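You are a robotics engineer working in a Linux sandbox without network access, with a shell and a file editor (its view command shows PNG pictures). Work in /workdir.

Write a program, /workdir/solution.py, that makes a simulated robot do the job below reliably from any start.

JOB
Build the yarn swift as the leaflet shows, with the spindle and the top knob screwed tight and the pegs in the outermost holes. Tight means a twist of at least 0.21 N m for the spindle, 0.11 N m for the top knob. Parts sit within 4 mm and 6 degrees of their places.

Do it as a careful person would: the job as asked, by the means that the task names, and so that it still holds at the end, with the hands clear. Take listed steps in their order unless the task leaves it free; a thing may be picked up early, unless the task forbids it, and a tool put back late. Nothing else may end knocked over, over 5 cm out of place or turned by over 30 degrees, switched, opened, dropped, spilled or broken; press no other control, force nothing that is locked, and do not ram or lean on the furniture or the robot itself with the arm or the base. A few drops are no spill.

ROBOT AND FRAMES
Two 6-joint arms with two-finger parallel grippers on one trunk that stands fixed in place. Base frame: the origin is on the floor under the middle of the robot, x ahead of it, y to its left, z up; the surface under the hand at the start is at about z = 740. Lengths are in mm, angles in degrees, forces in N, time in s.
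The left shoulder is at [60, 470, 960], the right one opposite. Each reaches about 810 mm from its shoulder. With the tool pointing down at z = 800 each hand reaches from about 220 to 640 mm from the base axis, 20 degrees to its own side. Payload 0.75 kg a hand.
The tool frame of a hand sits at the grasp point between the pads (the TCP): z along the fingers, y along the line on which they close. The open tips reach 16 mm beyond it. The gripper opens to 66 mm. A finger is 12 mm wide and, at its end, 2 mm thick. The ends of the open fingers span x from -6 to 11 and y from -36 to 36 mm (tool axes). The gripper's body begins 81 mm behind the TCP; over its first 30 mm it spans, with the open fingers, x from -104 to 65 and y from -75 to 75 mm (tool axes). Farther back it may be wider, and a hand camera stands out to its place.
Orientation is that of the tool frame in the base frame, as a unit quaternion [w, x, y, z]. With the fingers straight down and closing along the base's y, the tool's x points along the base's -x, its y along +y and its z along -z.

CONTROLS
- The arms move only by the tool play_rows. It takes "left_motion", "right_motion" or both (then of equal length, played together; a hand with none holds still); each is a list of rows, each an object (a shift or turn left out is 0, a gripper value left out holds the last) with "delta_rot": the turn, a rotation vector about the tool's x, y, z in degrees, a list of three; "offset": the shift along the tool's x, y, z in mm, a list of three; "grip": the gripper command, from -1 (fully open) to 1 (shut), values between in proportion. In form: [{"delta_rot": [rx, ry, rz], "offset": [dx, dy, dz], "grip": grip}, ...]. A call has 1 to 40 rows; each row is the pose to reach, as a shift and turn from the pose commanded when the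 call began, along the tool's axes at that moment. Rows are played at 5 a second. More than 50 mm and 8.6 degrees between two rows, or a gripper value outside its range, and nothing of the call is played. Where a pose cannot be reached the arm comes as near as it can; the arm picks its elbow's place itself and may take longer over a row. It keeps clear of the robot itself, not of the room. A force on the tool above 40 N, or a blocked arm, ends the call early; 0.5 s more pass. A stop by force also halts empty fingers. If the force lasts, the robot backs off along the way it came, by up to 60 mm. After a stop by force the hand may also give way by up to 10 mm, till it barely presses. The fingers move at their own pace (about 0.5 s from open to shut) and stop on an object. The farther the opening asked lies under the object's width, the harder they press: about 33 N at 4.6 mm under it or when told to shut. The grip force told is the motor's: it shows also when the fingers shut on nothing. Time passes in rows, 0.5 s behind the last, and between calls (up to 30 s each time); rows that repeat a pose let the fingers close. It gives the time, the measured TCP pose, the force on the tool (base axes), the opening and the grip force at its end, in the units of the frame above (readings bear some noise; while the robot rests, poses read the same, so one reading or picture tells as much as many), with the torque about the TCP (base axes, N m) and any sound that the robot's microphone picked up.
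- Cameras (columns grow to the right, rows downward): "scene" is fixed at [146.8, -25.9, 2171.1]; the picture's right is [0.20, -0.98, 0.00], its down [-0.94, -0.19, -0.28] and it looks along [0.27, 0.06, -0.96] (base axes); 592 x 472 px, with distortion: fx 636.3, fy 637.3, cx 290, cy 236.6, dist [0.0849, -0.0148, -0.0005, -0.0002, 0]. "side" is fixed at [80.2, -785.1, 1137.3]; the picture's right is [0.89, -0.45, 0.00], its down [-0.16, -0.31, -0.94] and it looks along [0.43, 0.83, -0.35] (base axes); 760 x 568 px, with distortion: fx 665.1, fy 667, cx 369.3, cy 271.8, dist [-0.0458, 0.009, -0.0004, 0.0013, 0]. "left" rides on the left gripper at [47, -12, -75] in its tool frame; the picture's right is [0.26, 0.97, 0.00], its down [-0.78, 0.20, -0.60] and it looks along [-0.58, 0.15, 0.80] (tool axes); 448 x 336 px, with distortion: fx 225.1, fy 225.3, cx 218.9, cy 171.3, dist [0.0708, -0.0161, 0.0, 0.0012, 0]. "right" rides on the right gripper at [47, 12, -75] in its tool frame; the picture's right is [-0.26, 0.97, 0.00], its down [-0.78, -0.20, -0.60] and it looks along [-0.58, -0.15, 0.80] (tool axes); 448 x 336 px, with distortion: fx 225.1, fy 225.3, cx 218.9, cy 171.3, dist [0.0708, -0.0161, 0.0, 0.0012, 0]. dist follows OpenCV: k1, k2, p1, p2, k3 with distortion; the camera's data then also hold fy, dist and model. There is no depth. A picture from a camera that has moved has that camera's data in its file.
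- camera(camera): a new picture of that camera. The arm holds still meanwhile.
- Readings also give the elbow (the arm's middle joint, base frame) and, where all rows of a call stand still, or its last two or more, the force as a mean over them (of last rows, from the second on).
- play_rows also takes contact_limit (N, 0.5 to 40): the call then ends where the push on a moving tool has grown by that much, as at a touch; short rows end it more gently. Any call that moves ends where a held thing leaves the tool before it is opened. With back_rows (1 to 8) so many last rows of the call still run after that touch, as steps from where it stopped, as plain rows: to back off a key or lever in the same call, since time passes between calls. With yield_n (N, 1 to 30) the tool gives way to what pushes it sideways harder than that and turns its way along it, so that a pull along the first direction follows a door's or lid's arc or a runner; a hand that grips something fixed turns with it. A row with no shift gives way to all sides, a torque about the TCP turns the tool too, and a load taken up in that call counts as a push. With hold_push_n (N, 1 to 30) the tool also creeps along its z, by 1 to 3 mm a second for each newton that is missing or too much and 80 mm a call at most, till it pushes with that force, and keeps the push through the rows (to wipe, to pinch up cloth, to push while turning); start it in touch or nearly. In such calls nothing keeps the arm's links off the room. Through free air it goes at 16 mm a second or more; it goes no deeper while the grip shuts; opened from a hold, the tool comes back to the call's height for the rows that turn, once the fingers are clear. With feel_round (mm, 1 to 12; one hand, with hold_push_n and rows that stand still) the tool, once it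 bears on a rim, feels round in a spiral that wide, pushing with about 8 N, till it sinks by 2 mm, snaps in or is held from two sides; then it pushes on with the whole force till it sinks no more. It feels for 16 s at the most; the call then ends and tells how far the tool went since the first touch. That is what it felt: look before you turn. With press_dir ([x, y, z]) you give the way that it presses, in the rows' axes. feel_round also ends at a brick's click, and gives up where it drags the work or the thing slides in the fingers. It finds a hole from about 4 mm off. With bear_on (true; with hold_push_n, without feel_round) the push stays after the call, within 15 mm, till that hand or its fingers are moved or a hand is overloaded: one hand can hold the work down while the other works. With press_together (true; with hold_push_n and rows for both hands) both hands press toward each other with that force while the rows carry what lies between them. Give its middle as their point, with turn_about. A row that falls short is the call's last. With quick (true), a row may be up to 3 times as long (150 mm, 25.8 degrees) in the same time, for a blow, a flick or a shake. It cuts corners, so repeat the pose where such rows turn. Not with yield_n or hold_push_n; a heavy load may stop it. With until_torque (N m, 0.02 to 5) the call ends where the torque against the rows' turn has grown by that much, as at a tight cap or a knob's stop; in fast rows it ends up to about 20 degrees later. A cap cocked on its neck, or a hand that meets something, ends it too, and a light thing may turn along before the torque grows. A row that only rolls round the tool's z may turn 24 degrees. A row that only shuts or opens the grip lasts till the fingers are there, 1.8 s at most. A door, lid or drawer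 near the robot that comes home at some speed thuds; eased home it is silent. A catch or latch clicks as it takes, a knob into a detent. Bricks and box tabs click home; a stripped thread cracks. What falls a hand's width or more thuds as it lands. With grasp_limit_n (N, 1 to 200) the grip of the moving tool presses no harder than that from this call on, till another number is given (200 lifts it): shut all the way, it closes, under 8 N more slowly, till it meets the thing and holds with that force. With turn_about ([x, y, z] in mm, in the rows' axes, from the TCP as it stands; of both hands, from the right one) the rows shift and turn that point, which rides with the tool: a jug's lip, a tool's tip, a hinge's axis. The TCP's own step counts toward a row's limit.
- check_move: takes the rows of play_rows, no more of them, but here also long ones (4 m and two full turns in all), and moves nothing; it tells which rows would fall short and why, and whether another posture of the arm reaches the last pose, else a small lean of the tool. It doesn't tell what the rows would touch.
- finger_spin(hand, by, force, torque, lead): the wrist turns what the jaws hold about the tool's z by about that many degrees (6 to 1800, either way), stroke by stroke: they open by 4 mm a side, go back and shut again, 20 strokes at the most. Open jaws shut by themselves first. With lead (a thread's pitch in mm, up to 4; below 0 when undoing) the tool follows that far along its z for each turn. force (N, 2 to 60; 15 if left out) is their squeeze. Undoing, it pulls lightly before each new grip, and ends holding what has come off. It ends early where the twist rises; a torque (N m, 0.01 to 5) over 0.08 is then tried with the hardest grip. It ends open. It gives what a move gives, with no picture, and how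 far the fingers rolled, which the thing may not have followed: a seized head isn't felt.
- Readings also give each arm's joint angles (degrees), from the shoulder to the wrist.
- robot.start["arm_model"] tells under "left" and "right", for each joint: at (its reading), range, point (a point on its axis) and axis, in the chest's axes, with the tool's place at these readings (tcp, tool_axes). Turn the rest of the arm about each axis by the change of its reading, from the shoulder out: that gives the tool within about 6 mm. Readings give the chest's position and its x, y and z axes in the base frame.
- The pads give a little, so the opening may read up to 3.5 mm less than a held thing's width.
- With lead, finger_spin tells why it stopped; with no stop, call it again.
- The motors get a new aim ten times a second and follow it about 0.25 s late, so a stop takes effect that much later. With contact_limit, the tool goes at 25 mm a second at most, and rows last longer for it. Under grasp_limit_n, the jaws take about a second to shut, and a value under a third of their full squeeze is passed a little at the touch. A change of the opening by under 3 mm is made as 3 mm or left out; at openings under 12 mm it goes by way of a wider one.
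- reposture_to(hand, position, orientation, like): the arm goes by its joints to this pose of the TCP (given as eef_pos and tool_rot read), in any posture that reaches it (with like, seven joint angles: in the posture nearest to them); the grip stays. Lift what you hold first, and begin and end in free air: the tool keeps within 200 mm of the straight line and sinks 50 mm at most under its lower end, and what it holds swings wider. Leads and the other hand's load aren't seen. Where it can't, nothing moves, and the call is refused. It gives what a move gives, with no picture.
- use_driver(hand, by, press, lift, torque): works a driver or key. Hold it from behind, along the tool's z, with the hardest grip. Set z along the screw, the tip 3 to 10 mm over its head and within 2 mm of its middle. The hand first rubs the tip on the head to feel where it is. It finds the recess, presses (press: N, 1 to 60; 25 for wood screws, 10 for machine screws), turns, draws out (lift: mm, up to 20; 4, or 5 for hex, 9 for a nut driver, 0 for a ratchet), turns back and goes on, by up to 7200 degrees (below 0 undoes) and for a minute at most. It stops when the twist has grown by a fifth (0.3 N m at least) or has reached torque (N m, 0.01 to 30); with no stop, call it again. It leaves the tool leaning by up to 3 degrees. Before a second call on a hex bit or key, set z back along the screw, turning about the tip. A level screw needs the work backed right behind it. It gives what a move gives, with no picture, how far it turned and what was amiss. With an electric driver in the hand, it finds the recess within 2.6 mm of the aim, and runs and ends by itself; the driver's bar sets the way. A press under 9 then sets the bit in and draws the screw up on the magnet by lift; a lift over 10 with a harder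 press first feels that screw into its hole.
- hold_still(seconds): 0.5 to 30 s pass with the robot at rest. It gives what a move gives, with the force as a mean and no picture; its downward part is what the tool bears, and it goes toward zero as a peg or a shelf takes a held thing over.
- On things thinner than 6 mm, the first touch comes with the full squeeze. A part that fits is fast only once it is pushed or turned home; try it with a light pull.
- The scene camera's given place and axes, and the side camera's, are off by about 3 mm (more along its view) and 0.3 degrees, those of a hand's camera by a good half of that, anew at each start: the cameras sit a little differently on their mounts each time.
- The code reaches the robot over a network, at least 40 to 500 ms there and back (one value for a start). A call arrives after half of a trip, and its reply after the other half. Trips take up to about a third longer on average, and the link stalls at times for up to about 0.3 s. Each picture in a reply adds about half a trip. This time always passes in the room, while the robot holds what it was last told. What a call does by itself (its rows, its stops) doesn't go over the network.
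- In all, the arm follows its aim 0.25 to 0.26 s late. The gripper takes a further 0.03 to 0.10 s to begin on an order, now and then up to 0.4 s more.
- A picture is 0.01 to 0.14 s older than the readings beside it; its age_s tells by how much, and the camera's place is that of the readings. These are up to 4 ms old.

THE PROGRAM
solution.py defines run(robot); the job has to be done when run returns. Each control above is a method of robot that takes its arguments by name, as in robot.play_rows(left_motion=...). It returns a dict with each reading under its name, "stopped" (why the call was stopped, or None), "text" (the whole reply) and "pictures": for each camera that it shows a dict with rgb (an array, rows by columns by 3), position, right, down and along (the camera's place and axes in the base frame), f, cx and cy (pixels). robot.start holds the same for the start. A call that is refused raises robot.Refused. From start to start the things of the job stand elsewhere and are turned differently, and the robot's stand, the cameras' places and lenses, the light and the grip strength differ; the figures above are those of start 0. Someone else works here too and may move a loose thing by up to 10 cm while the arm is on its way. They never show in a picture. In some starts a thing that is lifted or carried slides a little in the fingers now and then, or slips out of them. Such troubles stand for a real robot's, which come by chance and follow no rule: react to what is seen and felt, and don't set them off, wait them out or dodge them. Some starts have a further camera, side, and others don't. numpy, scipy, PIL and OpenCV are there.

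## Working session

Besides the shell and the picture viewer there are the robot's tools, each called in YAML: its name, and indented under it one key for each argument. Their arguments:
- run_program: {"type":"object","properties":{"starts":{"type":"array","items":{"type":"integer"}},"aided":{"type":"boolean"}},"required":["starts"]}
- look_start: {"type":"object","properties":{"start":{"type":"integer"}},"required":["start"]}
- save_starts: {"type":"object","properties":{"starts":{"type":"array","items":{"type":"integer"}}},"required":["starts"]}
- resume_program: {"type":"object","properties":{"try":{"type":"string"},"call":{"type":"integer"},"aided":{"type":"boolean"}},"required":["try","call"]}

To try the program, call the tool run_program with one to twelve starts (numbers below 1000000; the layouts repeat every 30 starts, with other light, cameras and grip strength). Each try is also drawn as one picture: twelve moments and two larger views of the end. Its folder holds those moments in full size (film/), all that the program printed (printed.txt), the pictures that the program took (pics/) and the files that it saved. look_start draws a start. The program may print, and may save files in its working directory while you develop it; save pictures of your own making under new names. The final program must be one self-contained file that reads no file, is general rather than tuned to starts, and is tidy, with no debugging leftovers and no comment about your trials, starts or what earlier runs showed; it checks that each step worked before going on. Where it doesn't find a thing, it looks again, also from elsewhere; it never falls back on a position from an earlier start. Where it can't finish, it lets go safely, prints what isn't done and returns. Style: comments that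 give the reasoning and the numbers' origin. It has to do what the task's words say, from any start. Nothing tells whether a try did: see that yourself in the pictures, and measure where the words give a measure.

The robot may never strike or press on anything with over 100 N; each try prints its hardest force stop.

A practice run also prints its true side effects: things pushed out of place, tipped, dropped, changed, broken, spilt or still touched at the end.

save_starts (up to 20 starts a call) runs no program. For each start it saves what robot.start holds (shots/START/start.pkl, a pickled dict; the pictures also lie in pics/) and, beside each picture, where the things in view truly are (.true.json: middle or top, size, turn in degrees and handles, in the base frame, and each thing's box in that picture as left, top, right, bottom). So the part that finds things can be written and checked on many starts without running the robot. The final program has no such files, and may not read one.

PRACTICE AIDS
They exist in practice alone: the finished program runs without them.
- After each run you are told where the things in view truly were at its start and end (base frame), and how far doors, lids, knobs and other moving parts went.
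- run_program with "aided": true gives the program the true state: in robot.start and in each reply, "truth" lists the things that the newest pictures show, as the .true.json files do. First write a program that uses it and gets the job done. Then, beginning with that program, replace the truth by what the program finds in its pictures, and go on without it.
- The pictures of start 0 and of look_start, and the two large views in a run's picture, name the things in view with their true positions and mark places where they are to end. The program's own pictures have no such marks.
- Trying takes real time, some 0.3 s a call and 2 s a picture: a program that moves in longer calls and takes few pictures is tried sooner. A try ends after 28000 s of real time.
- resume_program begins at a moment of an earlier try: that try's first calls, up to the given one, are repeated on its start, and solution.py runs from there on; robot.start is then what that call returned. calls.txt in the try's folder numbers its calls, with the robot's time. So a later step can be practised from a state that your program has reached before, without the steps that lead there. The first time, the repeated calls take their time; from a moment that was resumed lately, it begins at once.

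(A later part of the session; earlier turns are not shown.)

```bash
cd /workdir; for s in 317 323; do echo == $s; grep -v -E "explain|lower|in hand|sight|clasp|shut|calibrate|review \[\]|nudged \[\] blank \[\]" runs/057_start$s/log.txt | cut -c1-200 | awk '/SAVED spacer/{exit} {print}' | head -50; done; cat t61.py; cat mc.py | head -120
```

```text
== 317
[3 8] find peg block True [(0.71, 0.76, array([ 249., -156.]))]
[3 8] find spindle block True [(0.93, 1.0, array([419., 534.]))]
[3 8] find light arm True [(0.66, 0.67, array([215., 310.])), (0.48, 0.37, array([217., 421.])), (0.48, 0.42, array([211., 216.]))]
[3 8] find dark arm True [(0.96, 0.83, array([567., -91.]))]
[3 8] find foot bar True [(0.6, 0.9, array([298., 466.]))]
[3 8] find base bar True [(0.91, 0.99, array([362., 181.]))]
[3 8] find spindle False [(0.35, 0.45, array([ 250., -518.])), (0.35, 0.54, array([ 476., -532.])), (0.34, 0.46, array([ 300., -549.]))]
[3 8] find washer True [(0.65, 0.7, array([586., 534.])), (0.52, 0.7, array([ 415., -118.])), (0.51, 0.27, array([ 627., -152.]))]
[3 8] find washer True [(0.52, 0.7, array([ 415., -118.])), (0.51, 0.27, array([ 627., -152.])), (0.37, 0.35, array([ 705., -166.]))]
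[3 8] find spacer True [(0.85, 0.8, array([600., 354.])), (0.84, 0.75, array([450., 330.]))]
[3 8] find knob True [(0.76, 1.0, array([449., 328.]))]
[22 63] find spindle False [(0.35, 0.5, array([ 255., -512.])), (0.35, 0.54, array([ 476., -529.])), (0.34, 0.6, array([ 289., -559.]))]
[23 63] find spindle True [(0.45, 0.96, array([521., 278.]))]
[25 73] SAVED basebar_25 after call 25
[25 73] site 0.51 [415. 110. 740.] 30.0
[25 73] fetch base bar 0.41 ('left', 0.00122587863421586, (44, 57, 0.0, False))
[42 104] down [ 2.05 -1.66  1.06]
[47 112] SAVED footbar_47 after call 47
[47 112] fetch foot bar 1.1 ('left', 11.999217023242466, (44, 57, 0.0, False))
[67 141] RETRY the foot bar does not go into its place
[92 168] RETRY the foot bar does not go into its place
[122 200] seated foot bar [-0.07 -0.1   0.57] [ 0.23  0.1  -0.15]
[124 205] SAVED spindle_124 after call 124
[124 205] fetch spindle inf None
[124 205] shift spindle left 0.01 (29.5, 42.5, 0.0, False) [525.  252.  754.9]
[140 232] down [ 0.84 -0.56  0.93]
[143 235] fetch spindle 6.6 ('left', 52.053227126713224, (29.5, 42.5, 0.0, False))
[177 286] RETRY the spindle does not go into its place
[195 305] seated spindle [0.9  0.01 0.32] [-0.08 -0.9  -0.  ]
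[197 312] SAVED spindle_screw_197 after call 197
[199 318] stroke 11.83 0.21 [ -2.46   3.47 -65.21] [417.94 104.76 739.99] 30.26
[201 321] stroke 11.56 0.38 [ -0.4   -2.22 -30.75] [417.99 104.88 739.99] 30.28
[208 336] rolled -149.6 -0.01 [2.4, -2.6, 9.4]
[213 347] stroke 10.65 0.39 [-0.16  0.32 -0.94] [418.4  104.86 739.99] 30.25
[216 360] rolled -150.0 0.0 [1.3, -2.2, 7.6]
[221 371] stroke 9.66 0.34 [ 0.31  0.67 -0.1 ] [418.28 104.98 739.99] 30.26
[224 387] rolled -149.4 -0.03 [0.4, -0.8, 6.2]
[229 399] stroke 8.65 0.6 [-0.05  0.8  -0.59] [417.85 105.16 739.98] 30.27
[232 414] rolled -148.9 0.06 [-1.5, 1.3, 7.4]
[237 426] stroke 7.48 0.68 [-0.12 -0.13 -1.87] [417.39 105.63 739.98] 30.24
[244 441] rolled -149.4 0.05 [2.3, -2.5, 10.9]
[249 452] stroke 6.39 0.52 [1.24 1.1  0.14] [417.5  105.6  739.98] 30.19
[253 469] rolled -149.4 0.05 [1.8, -3.0, 7.8]
[258 480] stroke 5.28 0.25 [-1.12  1.3  -2.13] [416.27 106.82 739.98] 30.02
[262 486] STOPPED play_rows stopped in row 6 (left hand): the torque grew by the amount asked; the commanded pose is now the measured one
[262 486] rolled 112.0 -0.39 [0.8, 0.4, 1.2]
[263 487] tighten 0.07 111.5 110.5 28.3 [5.9, -6.9, 9.7]
[264 489] tighten 0.32 110.4 109.0 28.3 [1.0, -0.2, 10.0]
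[265 490] tighten 0.34 109.3 107.5 28.3 [2.0, -1.5, 10.1]
[268 492] tight at 4.72
== 323
[3 9] find peg block True [(0.72, 0.86, array([ 427., -220.]))]
[3 9] find spindle block True [(0.94, 0.96, array([472., 487.]))]
[3 9] find light arm True [(0.79, 0.82, array([295., 304.]))]
[3 9] find dark arm True [(0.75, 0.86, array([ 257., -156.]))]
[3 9] find foot bar True [(0.79, 0.8, array([398., 299.]))]
[3 9] find base bar True [(0.93, 0.98, array([449.,   0.]))]
[3 9] find spindle True [(0.49, 0.68, array([323., 598.])), (0.38, 0.51, array([ 539., -391.])), (0.37, 0.63, array([375., 569.]))]
[3 9] find washer True [(0.72, 0.7, array([ 553., -242.])), (0.71, 0.69, array([516., 396.])), (0.69, 0.18, array([ 689., -626.]))]
[3 9] find washer True [(0.71, 0.69, array([516., 396.])), (0.69, 0.18, array([ 689., -626.]))]
[3 9] find spacer True [(0.79, 0.65, array([562., 165.])), (0.58, 0.64, array([493., 155.]))]
[3 9] find knob True [(0.53, 0.98, array([494., 154.]))]
[24 68] SAVED basebar_24 after call 24
[24 68] site 2.75 [415.  70. 740.] 10.0
[24 68] fetch base bar 0.9 ('left', 12.00114401362859, (44, 57, 0.0, False))
[40 88] down [ 1.01 -0.48  0.62]
[45 96] SAVED footbar_45 after call 45
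[45 96] fetch foot bar 0.99 ('left', 0.0011497446711246084, (44, 57, 0.0, False))
[69 127] RETRY the foot bar does not go into its place
[83 143] seated foot bar [ 0.02 -0.11  0.4 ] [ 0.    0.01 -0.09]
[85 148] SAVED spindle_85 after call 85
[85 148] fetch spindle 7.55 ('left', 49.592164262258905, (29.5, 39.5, 0.8, False))
[87 154] find spindle False [(0.5, 0.38, array([321., 588.])), (0.44, 0.1, array([300., 617.])), (0.42, 0.21, array([378., 596.]))]
[87 154] TROUBLE spindle the spindle is not as it was 
[92 165] find spindle True [(0.49, 0.72, array([321., 600.])), (0.37, 0.66, array([373., 571.])), (0.27, 0.44, array([326., 578.]))]
[92 165] SAVED spindle_92 after call 92
[92 165] fetch spindle 7.35 ('left', 55.814120103197425, (7.7, 20.7, 0.8, False))
[109 194] RETRY the spindle or its place is not seen as expected
[112 206] review [('spindle', 0, 0)]
[112 206] nudged [('base bar', array([7.22, 6.78, 0.  ]))] blank []
[114 214] RETRY the spindle or its place is not seen as expected
[114 214] TROUBLE spindle the spindle or its place is not seen as expected 
[122 233] down [ 0.14 -1.05 -2.7 ]
[127 240] SAVED spindle_127 after call 127
[127 240] fetch spindle 7.13 ('left', 46.779240745948584, (29.5, 42.5, 0.0, False))
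[129 247] find spindle False [(0.44, 0.42, array([342., 595.])), (0.41, 0.48, array([397., 578.])), (0.38, 0.16, array([374., 598.]))]
[129 247] TROUBLE spindle the spindle is not as it was 
[134 257] find spindle True [(0.54, 0.72, array([332., 594.])), (0.45, 0.58, array([389., 577.]))]
[134 257] SAVED spindle_134 after call 134
[134 257] fetch spindle 7.61 ('left', 49.77754332197705, (7.7, 17.7, 0.8, False))
[138 265] TROUBLE spindle the spindle lies otherwise than was planned for 
[143 273] SAVED spindle_143 after call 143
[143 273] fetch spindle 7.78 ('left', 49.221756667939786, (29.5, 39.5, 0.8, False))
[145 280] find spindle True [(0.45, 0.57, array([336., 593.])), (0.44, 0.55, array([393., 577.])), (0.41, 0.18, array([378., 593.]))]
[167 312] seated spindle [ 0.13 -0.31  0.23] [-0.35 -0.05  0.  ]
[169 317] SAVED spindle_screw_169 after call 169
[171 323] stroke 11.81 0.55 [ -0.37   6.3  -71.56] [424.32  77.14 739.98] 11.47
[173 326] stroke 11.77 0.74 [  0.52   2.67 -31.64] [424.13  77.35 739.98] 11.47
[179 341] rolled -149.8 0.07 [2.1, -2.1, 5.9]
[184 352] stroke 10.49 0.31 [-1.   -0.47 -2.45] [423.54  77.08 739.98] 11.47
[190 370] rolled -149.7 0.02 [-2.2, 4.4, 7.4]
"""Survey on many pictures: wrong or missed finds of parts that are plainly visible."""
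from t53 import *
import os
from multiprocessing import Pool
def one(src):
    n=int(src.split('start')[-1])
    try: c,v=surveyed(src)
    except Exception as e: return src+' EXC %r'%e
    cv2.imwrite('v/s_%s.png'%n,drawn(c,v))
    T=truth(n%30); out=[]
    robot=v.mask([i for i in c.screens(v) if not any(i is l for l in c.leaflets)])>0
    def visible(t,x):
        m=v.mask(t.items(x))>0
        return 1-robot[m].mean() if m.any() and v.shows(v.project(apply(x,t.mid))) else 0
    for k,x in T:
        if k=='peg': continue
        t0=c.part[k]; vis=visible(t0,x)
        if vis<0.9: continue
        same=[t for t in c.things if t.known and t.kind==k]
        d=min([norm((apply(x,t.mid)-t.centre)[:2]) for t in same]+[9999])
        if d>24:
            other=[t.kind for t in c.things if t.known and t.kind!='peg' and norm((apply(x,t0.mid)-t.centre)[:2])<24]
            hidden=[k2 for k2,x2 in T if k2 in other and visible(c.part[k2],x2)<0.9]
            out.append('%s %s%s'%(k,'missed' if d==9999 or k=='washer' else 'off %.0f'%d,' as %s%s'%(other[0],' (hidden)' if hidden else '') if other else ''))
    lf=[T_[:2,3].round().tolist() for s,T_ in c.leaflets if T_[1,3]>-600 and T_[0,3]<570]
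    if not any(T_[0,3]>570 and T_[1,3]>-500 for s,T_ in c.leaflets): out.append('no leaflet')
    if lf: out.append('LEAF %s'%lf)
    return src.replace('runs/','')+': '+', '.join(out) if out else ''
if __name__=='__main__':
    runs={}
    for s in sorted(glob.glob('runs/03[1-9]_start*')+glob.glob('runs/0[4-9]*_start*')):
        if os.path.exists(s+'/log.txt') and open(s+'/log.txt').read(3) in ('[3 ','[2 ','[4 '): runs[s.split('start')[1]]=s
    src=list(runs.values())+sorted((s for s in os.listdir('shots') if s not in runs),key=int)
    if len(sys.argv)>1: src=[runs.get(s,s) for s in sys.argv[1:]]
    with Pool(2) as p: print(len(src),'\n'.join(x[:150] for x in p.map(one,src,1) if x))
"""Offline Monte Carlo of the whole motion plan with a perfect robot. usage: mc.py first last [drop]"""
import sys,time,pickle,glob,os,traceback
import t16,lib
from lib import *
from multiprocessing import Pool
lib.SHOW=lambda *a:None
class Sim(Job):
    def follow(s,arm,path,grip=None,free=True,**k):
        arm.joints=np.array(path[-1],float); s.rows+=len(path)
        if grip is not None: arm.opening=(1-grip)*33
        arm.tool.attach(arm,arm.pose,np.zeros(6)); return {'stopped':None}
    def press(s,arm,f): pass
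    def set_jaws(s,arm,o): arm.opening=o if o else (arm.grip.width-1 if arm.grip else 0)
    def view(s,n): return None
    def explain(s,*a,**k): return 1
    def hole_shows(s,*a): return False
    def stroke(s,arm,push):
        for k,(z,_,_) in THREADS.items():
            if s.part[k].seated: s.part[k].state[2,3]=z
        return True
    def tighten(s,*a): return True
    def clasp(s,arm,t,g):
        Job.clasp(s,arm,t,g); s.log.append('%s:%s%d'%(t.kind,arm.side[0],lean(arm.pose))+'*'*bool(g.cost))
        if g.rough: t.state=nudge(t.state,np.r_[0,0,0,arm.pose[2,:3]*s.rng.normal()*1.5],BITE)
    def pick(s,stance,key):
        old=s.check_load; t=stance.thing
        def check(arm):
            if t.kind in BARS and abs(inverse(t.state)[0,3])>25 and s.rng.random()<.3:
                a=s.rng.uniform(0,8); opts=[nudge(t.state,np.r_[0,0,0,0,k*a,0],BITE) for k in (1,-1)]
                t.state=min(opts,key=lambda T:apply(arm.pose@T,t.mid)[2])
        s.check_load=check
        try: Job.pick(s,stance,key)
        finally: del s.check_load
    def set_down(s,arm,goal,look=True,falls_to=None):
        t=arm.held; Job.set_down(s,arm,goal,look,falls_to); t.state=pose(np.r_[s.rng.normal(size=2)*1.5,0])@t.state; s.log.append('>(%d,%d)'%tuple(goal[:2,3]))
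    def swing(s,a): Job.swing(s,a); s.log.append('swing%d'%a)
    def route(s,arm,goal,opening):
        try: return Job.route(s,arm,goal,opening)
        except Trouble:
            if 'why' in sys.argv: s.log.append('{'+s.why(arm,goal,opening)+'}')
            raise
    def why(s,arm,goal,opening):
        obs=[('deck',DECK_ITEMS),('leaf',s.leaflets),('clutter',s.clutter),('other',s.other(arm).items())]+[(t.kind,t.items()) for t in s.known() if t is not arm.held]
        obs=[(n,Bodies(i)) for n,i in obs if i]
        def parts(q):
            T=arm.truth(q)[0]; out=[]
            for n,items in (('hand',arm.hand_items(T,opening)),('link',arm.link_items(q)[1:]),('load',[(a,T@at) for a,at in arm.load()])):
                if items:
                    B=Bodies(items); out+=[(B.gap(o,40),n,nm) for nm,o in obs]+[(B.low[:,2].min()-TABLE_Z,n,'table')]
            return (*min(out),*T[:3,3],lean(T))
        f='%.0f %s/%s at %.0f,%.0f,%.0f l%.0f'
        path=arm.arch(goal,TABLE_Z+300,.6)
        return 'from '+f%parts(arm.joints)+'; to '+f%parts(goal)+'; worst '+f%min(map(parts,path))
    def recover(s):
        if 'why' in sys.argv: s.log.append('<'+'>'.join(f.name for f in traceback.extract_tb(sys.exc_info()[2])[2:])+'>')
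        Job.recover(s)
    def free_spot(s,t,place,far,rest):
        fl=Floor(s,[i for i in s.standing([t]) if apply(i[1],i[0].corners)[:,2].min()<TABLE_Z+45])
        for _ in range(200):
            T=pose(np.r_[place[:2]+bearing(s.rng.uniform(0,360))[:2]*s.rng.uniform(20,far),TABLE_Z])@rest()
            if fl.room(T[None,:3,3]*0,footprint(t.items(T)))[0]>(3 if far>100 else 15): return T
    def review(s):
        for a in s.arms: s.park(a)
        s.n+=1
        if s.n==s.when and s.loose():
            t=s.loose()[s.rng.integers(len(s.loose()))]; R=t.pose.copy(); R[:3,3]=[0,0,t.place[2]-TABLE_Z]
            T=s.free_spot(t,t.place,100,lambda:spin(s.rng.normal()*10)@R)
            if T is not None: t.lay(T,1); s.log.append('MOVED %s(%d,%d)'%(t.kind,*T[:2,3]))
        if 'side' in sys.argv and s.to_do() and s.to_do()[0][0].kind==s.fall:
            t=s.part[s.fall]; s.fall=None; k=s.rng.uniform(0,.7); yaw=heading(t.pose[:,0])+180*s.rng.integers(2)
            T=s.free_spot(t,t.centre*(1-k)+k*s.base.centre,101,lambda:spin(yaw+s.rng.normal()*15)@ATTITUDES[t.kind][1][0])
            if T is not None: t.lay(T,1); s.log.append('SIDE %s(%d,%d)'%(t.kind,*t.centre[:2]))
        if s.drop and s.part['knob'].tight and sum(p.seated for p in s.pegs)==s.drop-1:
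            s.drop=0; t=[p for p in s.pegs if not p.seated][0]; a=min(s.arms,key=lambda a:norm((t.place-a.shoulder)[:2]))
            hole=s.base.place+181*bearing(heading(a.shoulder-s.base.place)+s.rng.normal()*30)
            T=s.free_spot(t,hole,110,lambda:spin(s.rng.uniform(0,360))@ATTITUDES['peg'][0][0])
            if T is not None: t.lay(T,1); s.log.append('DROPPED(%d,%d)'%tuple(t.centre[:2]))
SRC=[d for d in sorted(glob.glob('runs/03[1-9]_start*')+glob.glob('runs/0[4-9]*_start*')*('new' in sys.argv)) if os.path.exists(d+'/log.txt') and open(d+'/log.txt').read(2) in ('[2','[3','[4') and open(d+'/log.txt').read(3)[2]==' ']
BY={}
for d in SRC: BY.setdefault(int(d.split('start')[1])%30,[]).append(d)
def make(seed,drop=False):
    rng=np.random.default_rng(seed); opts=BY.get(seed%30,[str(seed%30)]); src=opts[rng.integers(len(opts))]
    t16.Dry=Sim; c=t16.dry(src); c.rng,c.rows,c.n=rng,0,0
    c.when=rng.integers(1,10) if rng.random()<.5 else 0; c.drop=rng.integers(1,5)*drop
    c.fall=BARS[seed%4]
    for a in c.arms: a.state=rng.normal(size=len(a.ERRORS))*a.ERRORS; a.parked=True; a.pressing=lambda q,f:q; a.opening=66
    for t in c.known():
        if not t.parent: t.state=nudge(t.state,np.r_[rng.normal(size=2)*2,0,0,0,rng.normal()*.5],t.centre)
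    lib.LOG=lambda *a: c.log.append('['+' '.join(map(str,a[1:]))+']') if a[0] in('TROUBLE','RECOVER','RETRY') else c.log.append(a[0].upper()) if a[0] in ('drag','work free','lay flat') else None
    return c,src
def one(seed):
    t=time.time()
    try: c,src=make(seed,'drop' in sys.argv); r=c.work()
    except Exception: return '%d CRASH %s'%(seed,traceback.format_exc()[-500:])
    log=[k for k,_ in itertools.groupby(c.log)]
    if 'why' in sys.argv:
        first=[i for i,x in enumerate(log) if x[0] in '[{']
        if first: log=log[max(0,first[0]-2):first[0]+3]
    return '%d %s %s %.0fs %d %s'%(seed,'FAIL' if r else 'trouble' if any(x[0]=='[' for x in log) else 'ok',src[-9:],time.time()-t,c.rows,' '.join(log).replace(' bar','').replace(' arm',''))
if __name__=='__main__':
    seeds=range(int(sys.argv[1]),int(sys.argv[2])) if ',' not in sys.argv[1] else [int(x) for x in sys.argv[1].split(',') if x]
    with Pool(int(os.environ.get("NP",2))) as p:
        for r in p.imap_unordered(one,seeds): print(r,flush=True)
```

```bash
cd /workdir; sed -n '/^def classify/,/^class Outline/p' src/b_vision.py | head -150; grep -n "^class \|^def \|    def " src/b_vision.py src/c_world.py src/e_cell.py src/i_fits.py | cut -d: -f1,3 | sed 's/src\///' | tr '\n' ';' | cut -c1-4000
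```

```text
def classify(rgb):
    """For each material, how likely it is to give each pixel's colour."""
    table, colour = table_colour(rgb), cv2.GaussianBlur(rgb.astype(np.float32), (0, 0), 0.6)
    likely = np.zeros((ROBOT + 1,) + rgb.shape[:2], np.float32)
    for material, ratio, dimmest, brightest, scatter in PALETTE:
        typical = (table * ratio).astype(np.float32)
        # Where red is burnt out, the blue channel still tells the shade.
        shade = np.where(colour[..., 0] > 248, colour[..., 2] / typical[2], colour @ typical / (typical @ typical))
        shade = np.clip(shade, dimmest, brightest)
        miss = colour - np.minimum(shade[..., None] * typical, 255)
        spread = 2.5 + scatter * shade * norm(typical)
        likely[material] += (1 + (miss * miss).sum(-1) / spread ** 2 / 4) ** -3 / (20 * scatter) ** 2
    likely[ROBOT] = likely[BLACK]
    # Steel mirrors its surroundings: it is whatever has no colour of its own and is lighter than a deep shadow.
    likely[STEEL] = (likely[WHITE] + likely[BLACK] + STRAY) * np.clip(colour.sum(-1) / table.sum() * 5 - 2, 0, 1)
    return likely


def sample(image, pixels):
    pixels = pixels.astype(np.float32)
    return cv2.remap(image, pixels[..., 0], pixels[..., 1], cv2.INTER_LINEAR, borderMode=cv2.BORDER_REPLICATE)


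def unlike(rows, references):
    """For rows of colours, how clearly each differs from the mean of its row's references (0 to 1)."""
    mean = references.mean(1, keepdims=True)
    return np.clip((np.linalg.norm(rows - mean, axis=2) / (np.linalg.norm(mean, axis=2) + 10) - 0.08) / 0.22, 0, 1)


def camera_pose(picture):
    u, _, v = np.linalg.svd(np.array([picture["right"], picture["down"], picture["along"]], float).T)
    return pose(picture["position"], u @ v)


class View:
    """A picture, its lens, and the frame of the camera that took it."""

    def __init__(self, picture, camera):
        self.camera, self.rgb = camera, np.ascontiguousarray(picture["rgb"])
        self.focal = np.array([picture["f"], picture.get("fy", picture["f"])])
        self.centre = np.array([picture["cx"], picture["cy"]])
        self.dist = np.array(picture.get("dist", np.zeros(5)), float)
        self.size = np.array(self.rgb.shape[1::-1])
        self.colour = self.rgb.astype(np.float32)
        self.grey, self.likely = self.colour.mean(2), classify(self.rgb)

    def chance(self, materials, rivals):
        """For each pixel, the chance that it shows one of the materials rather than a rival or something stray."""
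        own = self.likely[list(materials)].sum(0)
        return own / (own + self.likely[list(rivals)].sum(0) + STRAY)

    def pixel(self, points):
        """Pixels of points given in the camera's frame."""
        x, y = np.moveaxis(points[..., :2] / np.maximum(points[..., 2:], 1e-3), -1, 0)
        k1, k2, p1, p2, k3 = self.dist
        r2 = np.minimum(x * x + y * y, 2.2)        # the lens polynomial holds only inside the picture
        gain = 1 + r2 * (k1 + r2 * (k2 + r2 * k3))
        return np.stack([x * gain + 2 * p1 * x * y + p2 * (r2 + 2 * x * x),
                         y * gain + 2 * p2 * x * y + p1 * (r2 + 2 * y * y)], -1) * self.focal + self.centre

    def project(self, points):
        return self.pixel(apply(inverse(self.camera.pose), points))

    def shows(self, pixels):
        return ((pixels > 3) & (pixels < self.size - 4)).all(-1)

    def mask(self, items):
        """The pixels that posed solids cover."""
        image, to_camera = np.zeros(self.rgb.shape[:2], np.uint8), inverse(self.camera.pose)
        share = np.linspace(0, 1, 12)[:, None, None]
        for solid, T in items:
            corners = apply(to_camera @ T, solid.corners)
            points = (corners[solid.edges[:, 0]] * share + corners[solid.edges[:, 1]] * (1 - share)).reshape(-1, 3)
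            points = points[points[:, 2] > 5]
            if len(points) > 2:
                cv2.fillConvexPoly(image, cv2.convexHull(np.round(self.pixel(points)).astype(np.int32)), 1)
        return image


def first_hits(items, rays):
    """For rays from the camera, the index of the first solid that each meets, or -1."""
    depth, hit, directions = np.full(len(rays), np.inf), np.full(len(rays), -1), unit(rays)
    for i, (solid, T) in enumerate(items):
        mid = apply(T, solid.mid)
        near = mid @ mid - solid.radius ** 2
        k = np.nonzero(directions @ mid > math.sqrt(near))[0] if near > 0 else np.arange(len(rays))
        if len(k):
            normals = solid.normals @ T[:3, :3].T
            slope = rays[k] @ normals.T
            reach = (normals @ T[:3, 3] - solid.offsets) / np.where(np.abs(slope) < 1e-12, 1e-12, slope)
            enter = np.where(slope <= -1e-12, reach, 0).max(1)
            met = (enter < np.where(slope > -1e-12, reach, np.inf).min(1)) & (enter < depth[k])
            depth[k[met]], hit[k[met]] = enter[met], i
    return hit


class Outline:
b_vision.py:def is_green(colours, dimmest);b_vision.py:def table_colour(rgb);b_vision.py:def sunlit(rgb);b_vision.py:def classify(rgb);b_vision.py:def sample(image, pixels);b_vision.py:def unlike(rows, references);b_vision.py:def camera_pose(picture);b_vision.py:class View;b_vision.py:    def __init__(self, picture, camera);b_vision.py:    def chance(self, materials, rivals);b_vision.py:    def pixel(self, points);b_vision.py:    def project(self, points);b_vision.py:    def shows(self, pixels);b_vision.py:    def mask(self, items);b_vision.py:def first_hits(items, rays);b_vision.py:class Outline;b_vision.py:    def __init__(self, view, things, screens);b_vision.py:    def inside(self, view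, pixels);b_vision.py:    def best_shift(self, view, chosen, reach);b_vision.py:    def measure(self, view, reach);b_vision.py:class Plan;b_vision.py:    def __init__(self, view, low, high, screens, cell);b_vision.py:    def layer(self, image, height);b_vision.py:    def patches(self, image, least, bridge=1);b_vision.py:    def search(self, solids, rest, period, count);b_vision.py:        def means(kernel, *images);c_world.py:class Belief;c_world.py:    def __init__(self);c_world.py:    def enter(self, frame, sigma);c_world.py:    def fit(self, view, things, screens, reaches, sought=(), search=0);c_world.py:    def save(self);c_world.py:    def restore(self, saved);c_world.py:class Frame;c_world.py:    def __init__(self, belief, parent, state, sigma);c_world.py:    def pose(self);c_world.py:    def place(self);c_world.py:    def centre(self);c_world.py:    def forget(self, sigma);c_world.py:    def doubt(self, sigma);c_world.py:    def loosen(self, step, about);c_world.py:    def attach(self, parent, world_pose, sigma);c_world.py:    def correct(self, step);c_world.py:    def twists(self);c_world.py:def shifts(axes);c_world.py:def turns(axes, points);c_world.py:class Thing(Frame);c_world.py:    def __init__(self, belief, kind);c_world.py:    def support(self);c_world.py:    def root(self);c_world.py:    def items(self, at=None);c_world.py:    def lay(self, world_pose, doubt);e_cell.py:def tool_pose(place, yaw, lean=0.0);e_cell.py:def grip_for(opening);e_cell.py:class Cell;e_cell.py:    def __init__(self, robot);e_cell.py:    def other(self, arm);e_cell.py:    def call(self, control, **arguments);e_cell.py:    def known(self);e_cell.py:    def view(self, name);e_cell.py:    def screens(self, view);e_cell.py:    def play(self, arm, commands, grip=None, **options);e_cell.py: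    def follow(self, arm, path, grip=None, free=True, **options);e_cell.py:    def standing(self, ignore=());e_cell.py:    def room(self, arm, q, opening, load, obstacles, limit, table=True, T=None);e_cell.py:    def route(self, arm, goal, opening);e_cell.py:    def travel(self, arm, T, opening=None);e_cell.py:    def expect_free(self, reply);e_cell.py:    def line(self, arm, T, step);e_cell.py:    def glide(self, arm, T, step=15, within=None, free=True);e_cell.py:    def withdraw(self, arm, T);e_cell.py:    def press(self, arm, force);e_cell.py:    def park(self, arm);i_fits.py:def dipped(seat, angle);i_fits.py:class Caught(Trouble);i_fits.py:class Fitter(Hands);i_fits.py:    def jolt(self, slide=1.5, root=None);i_fits.py:    def watch(self, arm, thing);i_fits.py:    def align(self, arm, carrier);i_fits.py:    def lower(self, arm, goal, height, step, free=False);i_fits.py:    def hover(self, arm, carrier, seat, entry);i_fits.py:    def feel(self, arm, carrier, seat, inside);i_fits.py:    def insert(self, arm, carrier, seat, entry, insist);i_fits.py:    def peg_depth(self, arm, bar, seat, dips);i_fits.py:    def plant(self, arm, bar, seat);i_fits.py:    def draw_off(self, arm);i_fits.py:    def place(self, arm, carrier, seat, entry);i_fits.py:    def put_in(self, goal, carrier, entry);i_fits.py:    def put_back(self, arm);i_fits.py:    def sits(self, arm, thing);i_fits.py:    def recheck(self, thing);i_fits.py:    def swing_plan(self, angle);i_fits.py:    def swing(self, ang
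```

```bash
cd /workdir; grep -n -i "side" runs/056_start317/calls.txt | head -5; sed -n '20,27p' runs/056_start317/calls.txt | cut -c1-150; ls runs/056_start317/pics | head -30 | tr '\n' ' '; echo; sed -n '/^class Plan/,$p' src/b_vision.py; cat t53.py; sed -n '/^PALETTE/,/^def classify/p' src/b_vision.py
```

```text
20 57.1 s camera
21 64.0 s play_rows
22 64.0 s camera
23 67.9 s play_rows
24 67.9 s camera
25 76.5 s play_rows
26 76.5 s camera
27 77.9 s play_rows
000_left.json 000_left.png 000_right.json 000_right.png 000_scene.json 000_scene.png 000_side.json 000_side.png 004_scene.json 004_scene.png 007_right.json 007_right.png 009_right.json 009_right.png 012_right.json 012_right.png 015_right.json 015_right.png 019_left.json 019_left.png 022_left.json 022_left.png 024_left.json 024_left.png 027_left.json 027_left.png 030_scene.json 030_scene.png 032_left.json 032_left.png 
class Plan:
    """A picture redrawn as a plan of a part of the table, to search it for shapes."""

    def __init__(self, view, low, high, screens, cell):
        self.view, self.cell = view, cell
        xs, ys = (np.arange(a, b, cell) for a, b in zip(low, high))
        self.cells = np.stack(np.meshgrid(xs, ys, indexing="ij"), -1)
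        self.open = 1 - cv2.dilate(view.mask(screens), np.ones((3, 3))).astype(np.float32)

    def layer(self, image, height):
        """The image as it falls on a level plane, and which of its cells are in view."""
        points = np.dstack([self.cells, np.full(self.cells.shape[:2], TABLE_Z + height)])
        pixels = self.view.project(points)
        seen = (sample(self.open, pixels) * self.view.shows(pixels)).astype(np.float32)
        return sample(image, pixels) * seen, seen

    def patches(self, image, least, bridge=1):
        """Outlines of the patches, of `least` mm^2 or more, where an image is over a half; gaps of `bridge` cells close."""
        mask = (self.layer(image.astype(np.float32), 0)[0] > 0.5).astype(np.uint8)
        mask = cv2.morphologyEx(mask, cv2.MORPH_CLOSE, np.ones((bridge, bridge)))
        mask = cv2.morphologyEx(mask, cv2.MORPH_OPEN, np.ones((bridge + 2, bridge + 2)))
        return [self.cells[line[:, 0, 1], line[:, 0, 0]].astype(np.float32)
                for line in cv2.findContours(mask, cv2.RETR_EXTERNAL, cv2.CHAIN_APPROX_SIMPLE)[0]
                if cv2.contourArea(line) * self.cell ** 2 >= least]

    def search(self, solids, rest, period, count):
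        """The best poses, with scores up to 1, for solids that lie on the table in the attitude `rest`."""
        solids = [s for s in solids if s.traced and s.material != HOLE]
        corners = [apply(rest, s.corners) for s in solids]
        extent = max(np.linalg.norm(c[:, :2], axis=1).max() for c in corners)
        half = int((extent + 16) / self.cell) + 2
        height = 0.75 * max(c[:, 2].max() for c in corners)
        materials = {s.material for s in solids}
        layers = {m: self.layer(self.view.chance([m], RIVALS.get(m, [TABLE])), height)[0] for m in materials}
        table, seen = self.layer(self.view.chance([TABLE], [BLACK]), height)
        best, best_yaw = np.zeros(seen.shape), np.zeros(seen.shape)
        discs = [cv2.getStructuringElement(cv2.MORPH_ELLIPSE, (2 * round(r / self.cell) + 1,) * 2) for r in (5, 14)]

        def means(kernel, *images):
            # Hidden cells count as a weak vote against, so that a half hidden part still scores.
            sums = [cv2.filter2D(image, -1, kernel, borderType=cv2.BORDER_CONSTANT) for image in (seen, *images)]
            return [total / (0.8 * sums[0] + 0.2 * kernel.sum()) for total in sums[1:]]

        # The step in yaw moves the shape's ends by 10 mm.
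        for yaw in np.linspace(0, period, int(math.radians(period) * extent / 10) + 1, endpoint=False):
            masks = {m: np.zeros((2 * half + 1,) * 2, np.float32) for m in materials}
            for solid, points in zip(solids, corners):
                cells = apply(spin(yaw), points)[:, 1::-1] / self.cell + half
                cv2.fillConvexPoly(masks[solid.material], cv2.convexHull(np.round(cells * 16).astype(np.int32)), 1, 8, 4)
            near, far = (cv2.dilate(sum(masks.values()), disc) > 0 for disc in discs)
            around, *spilt = means((far & ~near).astype(np.float32), table, *layers.values())
            contrasts = [np.maximum(means(masks[m], layers[m])[0] - outside, 0) for m, outside in zip(layers, spilt)]
            score = np.prod(contrasts, 0) ** (1 / len(contrasts)) * np.clip(around / 0.4, 0, 1)
            best_yaw[score > best] = yaw
            best = np.maximum(best, score)
        found = []
        for _ in range(count):
            i, j = np.unravel_index(best.argmax(), best.shape)
            found.append((best[i, j], pose([*self.cells[i, j], TABLE_Z]) @ spin(best_yaw[i, j]) @ rest))
            best[np.linalg.norm(self.cells - self.cells[i, j], axis=2) < max(22, extent / 2)] = 0
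        return found


"""The survey's table, leaflets and clutter, drawn. usage: t53.py rundir-or-shot ..."""
from devtools import *
import lib,sys
lib.SHOW=lambda *a:None; lib.LOG=lambda *a:None
class R:
    Refused=RuntimeError
    def __init__(s,st): s.start=st
def surveyed(src):
    if src.isdigit(): st=pickle.load(open('shots/%s/start.pkl'%src,'rb')); pic=st['pictures']['scene']; last=st
    else:
        f=open(src+'/calls.pkl','rb'); st=pickle.load(f); last=st
        while True:
            n,k,r=pickle.load(f)
            if n=='camera': pic=r['pictures']['scene']; break
            last=r
    c=Job(R(st))
    for a in c.arms: a.read(last)
    v=View(pic,c.cameras['scene'])
    c.overview=lambda: v; c.calibrate=lambda a:None
    c.survey(); return c,v
def drawn(c,v):
    im=v.rgb[...,::-1].copy()
    for items,col in ((c.leaflets,(255,0,0)),([i for i in c.clutter if i[1] is STILL],(0,0,255))):
        for s,T in items:
            p=apply(T,s.corners); p=p[p[:,2]<TABLE_Z+1] if col[2] else p
            cv2.polylines(im,[cv2.convexHull(v.project(p).astype(np.int32))],True,col,1)
    (a,b),(x,y)=c.low,c.high
    cv2.polylines(im,[v.project(np.array([[a,b,740],[a,y,740],[x,y,740],[x,b,740.]])).astype(np.int32)],True,(0,255,255),1)
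    return im
if __name__=='__main__':
    c,v=surveyed(sys.argv[1])
    print(c.low,c.high,table_colour(v.rgb),[T[:2,3].round() for s,T in c.leaflets],[(s.mid.round(),round(s.radius)) for s,T in c.clutter if T is STILL])
    ch=v.chance([WHITE,LIGHT],[TABLE])
    cv2.imwrite('v/a.png',np.hstack([drawn(c,v),cv2.cvtColor((ch*255).astype(np.uint8),cv2.COLOR_GRAY2BGR)]))
    for p in ((300,320),(330,325),(250,300),(420,240),(470,190),(200,340),(160,250)): print(p,v.rgb[p[1]-1:p[1]+2,p[0]-1:p[0]+2].reshape(-1,3).mean(0).round(),ch[p[1],p[0]].round(2))
PALETTE = [(TABLE, (1.0, 1.0, 1.0), 0.3, 1.5, 0.035),
           (DARK, (0.92, 0.48, 0.34), 0.3, 1.4, 0.06),
           (DARK, (1.15, 0.72, 0.64), 0.8, 1.25, 0.04),       # with a sheen
           (LIGHT, (1.9, 1.45, 1.3), 0.45, 1.35, 0.04),
           (WHITE, (2.05, 1.75, 2.0), 0.5, 1.3, 0.03),
           (BLACK, (0.3, 0.27, 0.28), 0.0, 2.1, 0.04),
           (BLUE, (0.42, 0.56, 1.3), 0.25, 1.5, 0.08),
           (BRASS, (1.25, 0.75, 0.28), 0.3, 1.9, 0.07)]
RIVALS = {LIGHT: [TABLE, DARK]}        # sheen on dark wood looks like light wood in shade
STRAY = 0.002                          # the likelihood of a colour that fits no material
TABLE_GREEN = np.array([118.0, 142.0, 118.0])


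def is_green(colours, dimmest):
    red, green, blue = np.moveaxis(colours.astype(np.float32), -1, 0)
    return (green > 1.06 * red) & (green > 1.02 * blue) & (green > dimmest) & (blue > 0.65 * green)


def table_colour(rgb):
    """The colour of the well-lit part of the green table."""
    colours = cv2.blur(rgb, (5, 5))[::3, ::3]
    colours = colours[is_green(colours, 60)]
    if len(colours) < 100:
        return TABLE_GREEN
    return np.median(colours[colours[:, 1] >= np.percentile(colours[:, 1], 40)], 0)


def sunlit(rgb):
    """Where sunlight bleaches the table. It keeps 0.9 of its green over red; paper has 0.83 of that, or is burnt out."""
    table = table_colour(rgb)
    red, green, blue = np.moveaxis(cv2.GaussianBlur(rgb.astype(np.float32), (0, 0), 1), -1, 0)
    return (green > max(1.025, 0.87 * table[1] / table[0]) * red) & (green > np.maximum(blue, table[1]))


def classify(rgb):
```

```bash
cd /workdir; export OMP_NUM_THREADS=1 OPENBLAS_NUM_THREADS=1; python3 - <<'E'
import cv2,numpy as np
ims=[cv2.imread('runs/057_start%d/fit003_0.jpg'%s) for s in (314,317,319,323)]
ims=[cv2.resize(i,(700,558)) for i in ims]
cv2.imwrite('v/m.png',np.vstack([np.hstack(ims[:2]),np.hstack(ims[2:])]))
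E
```

```text
(no output)
```

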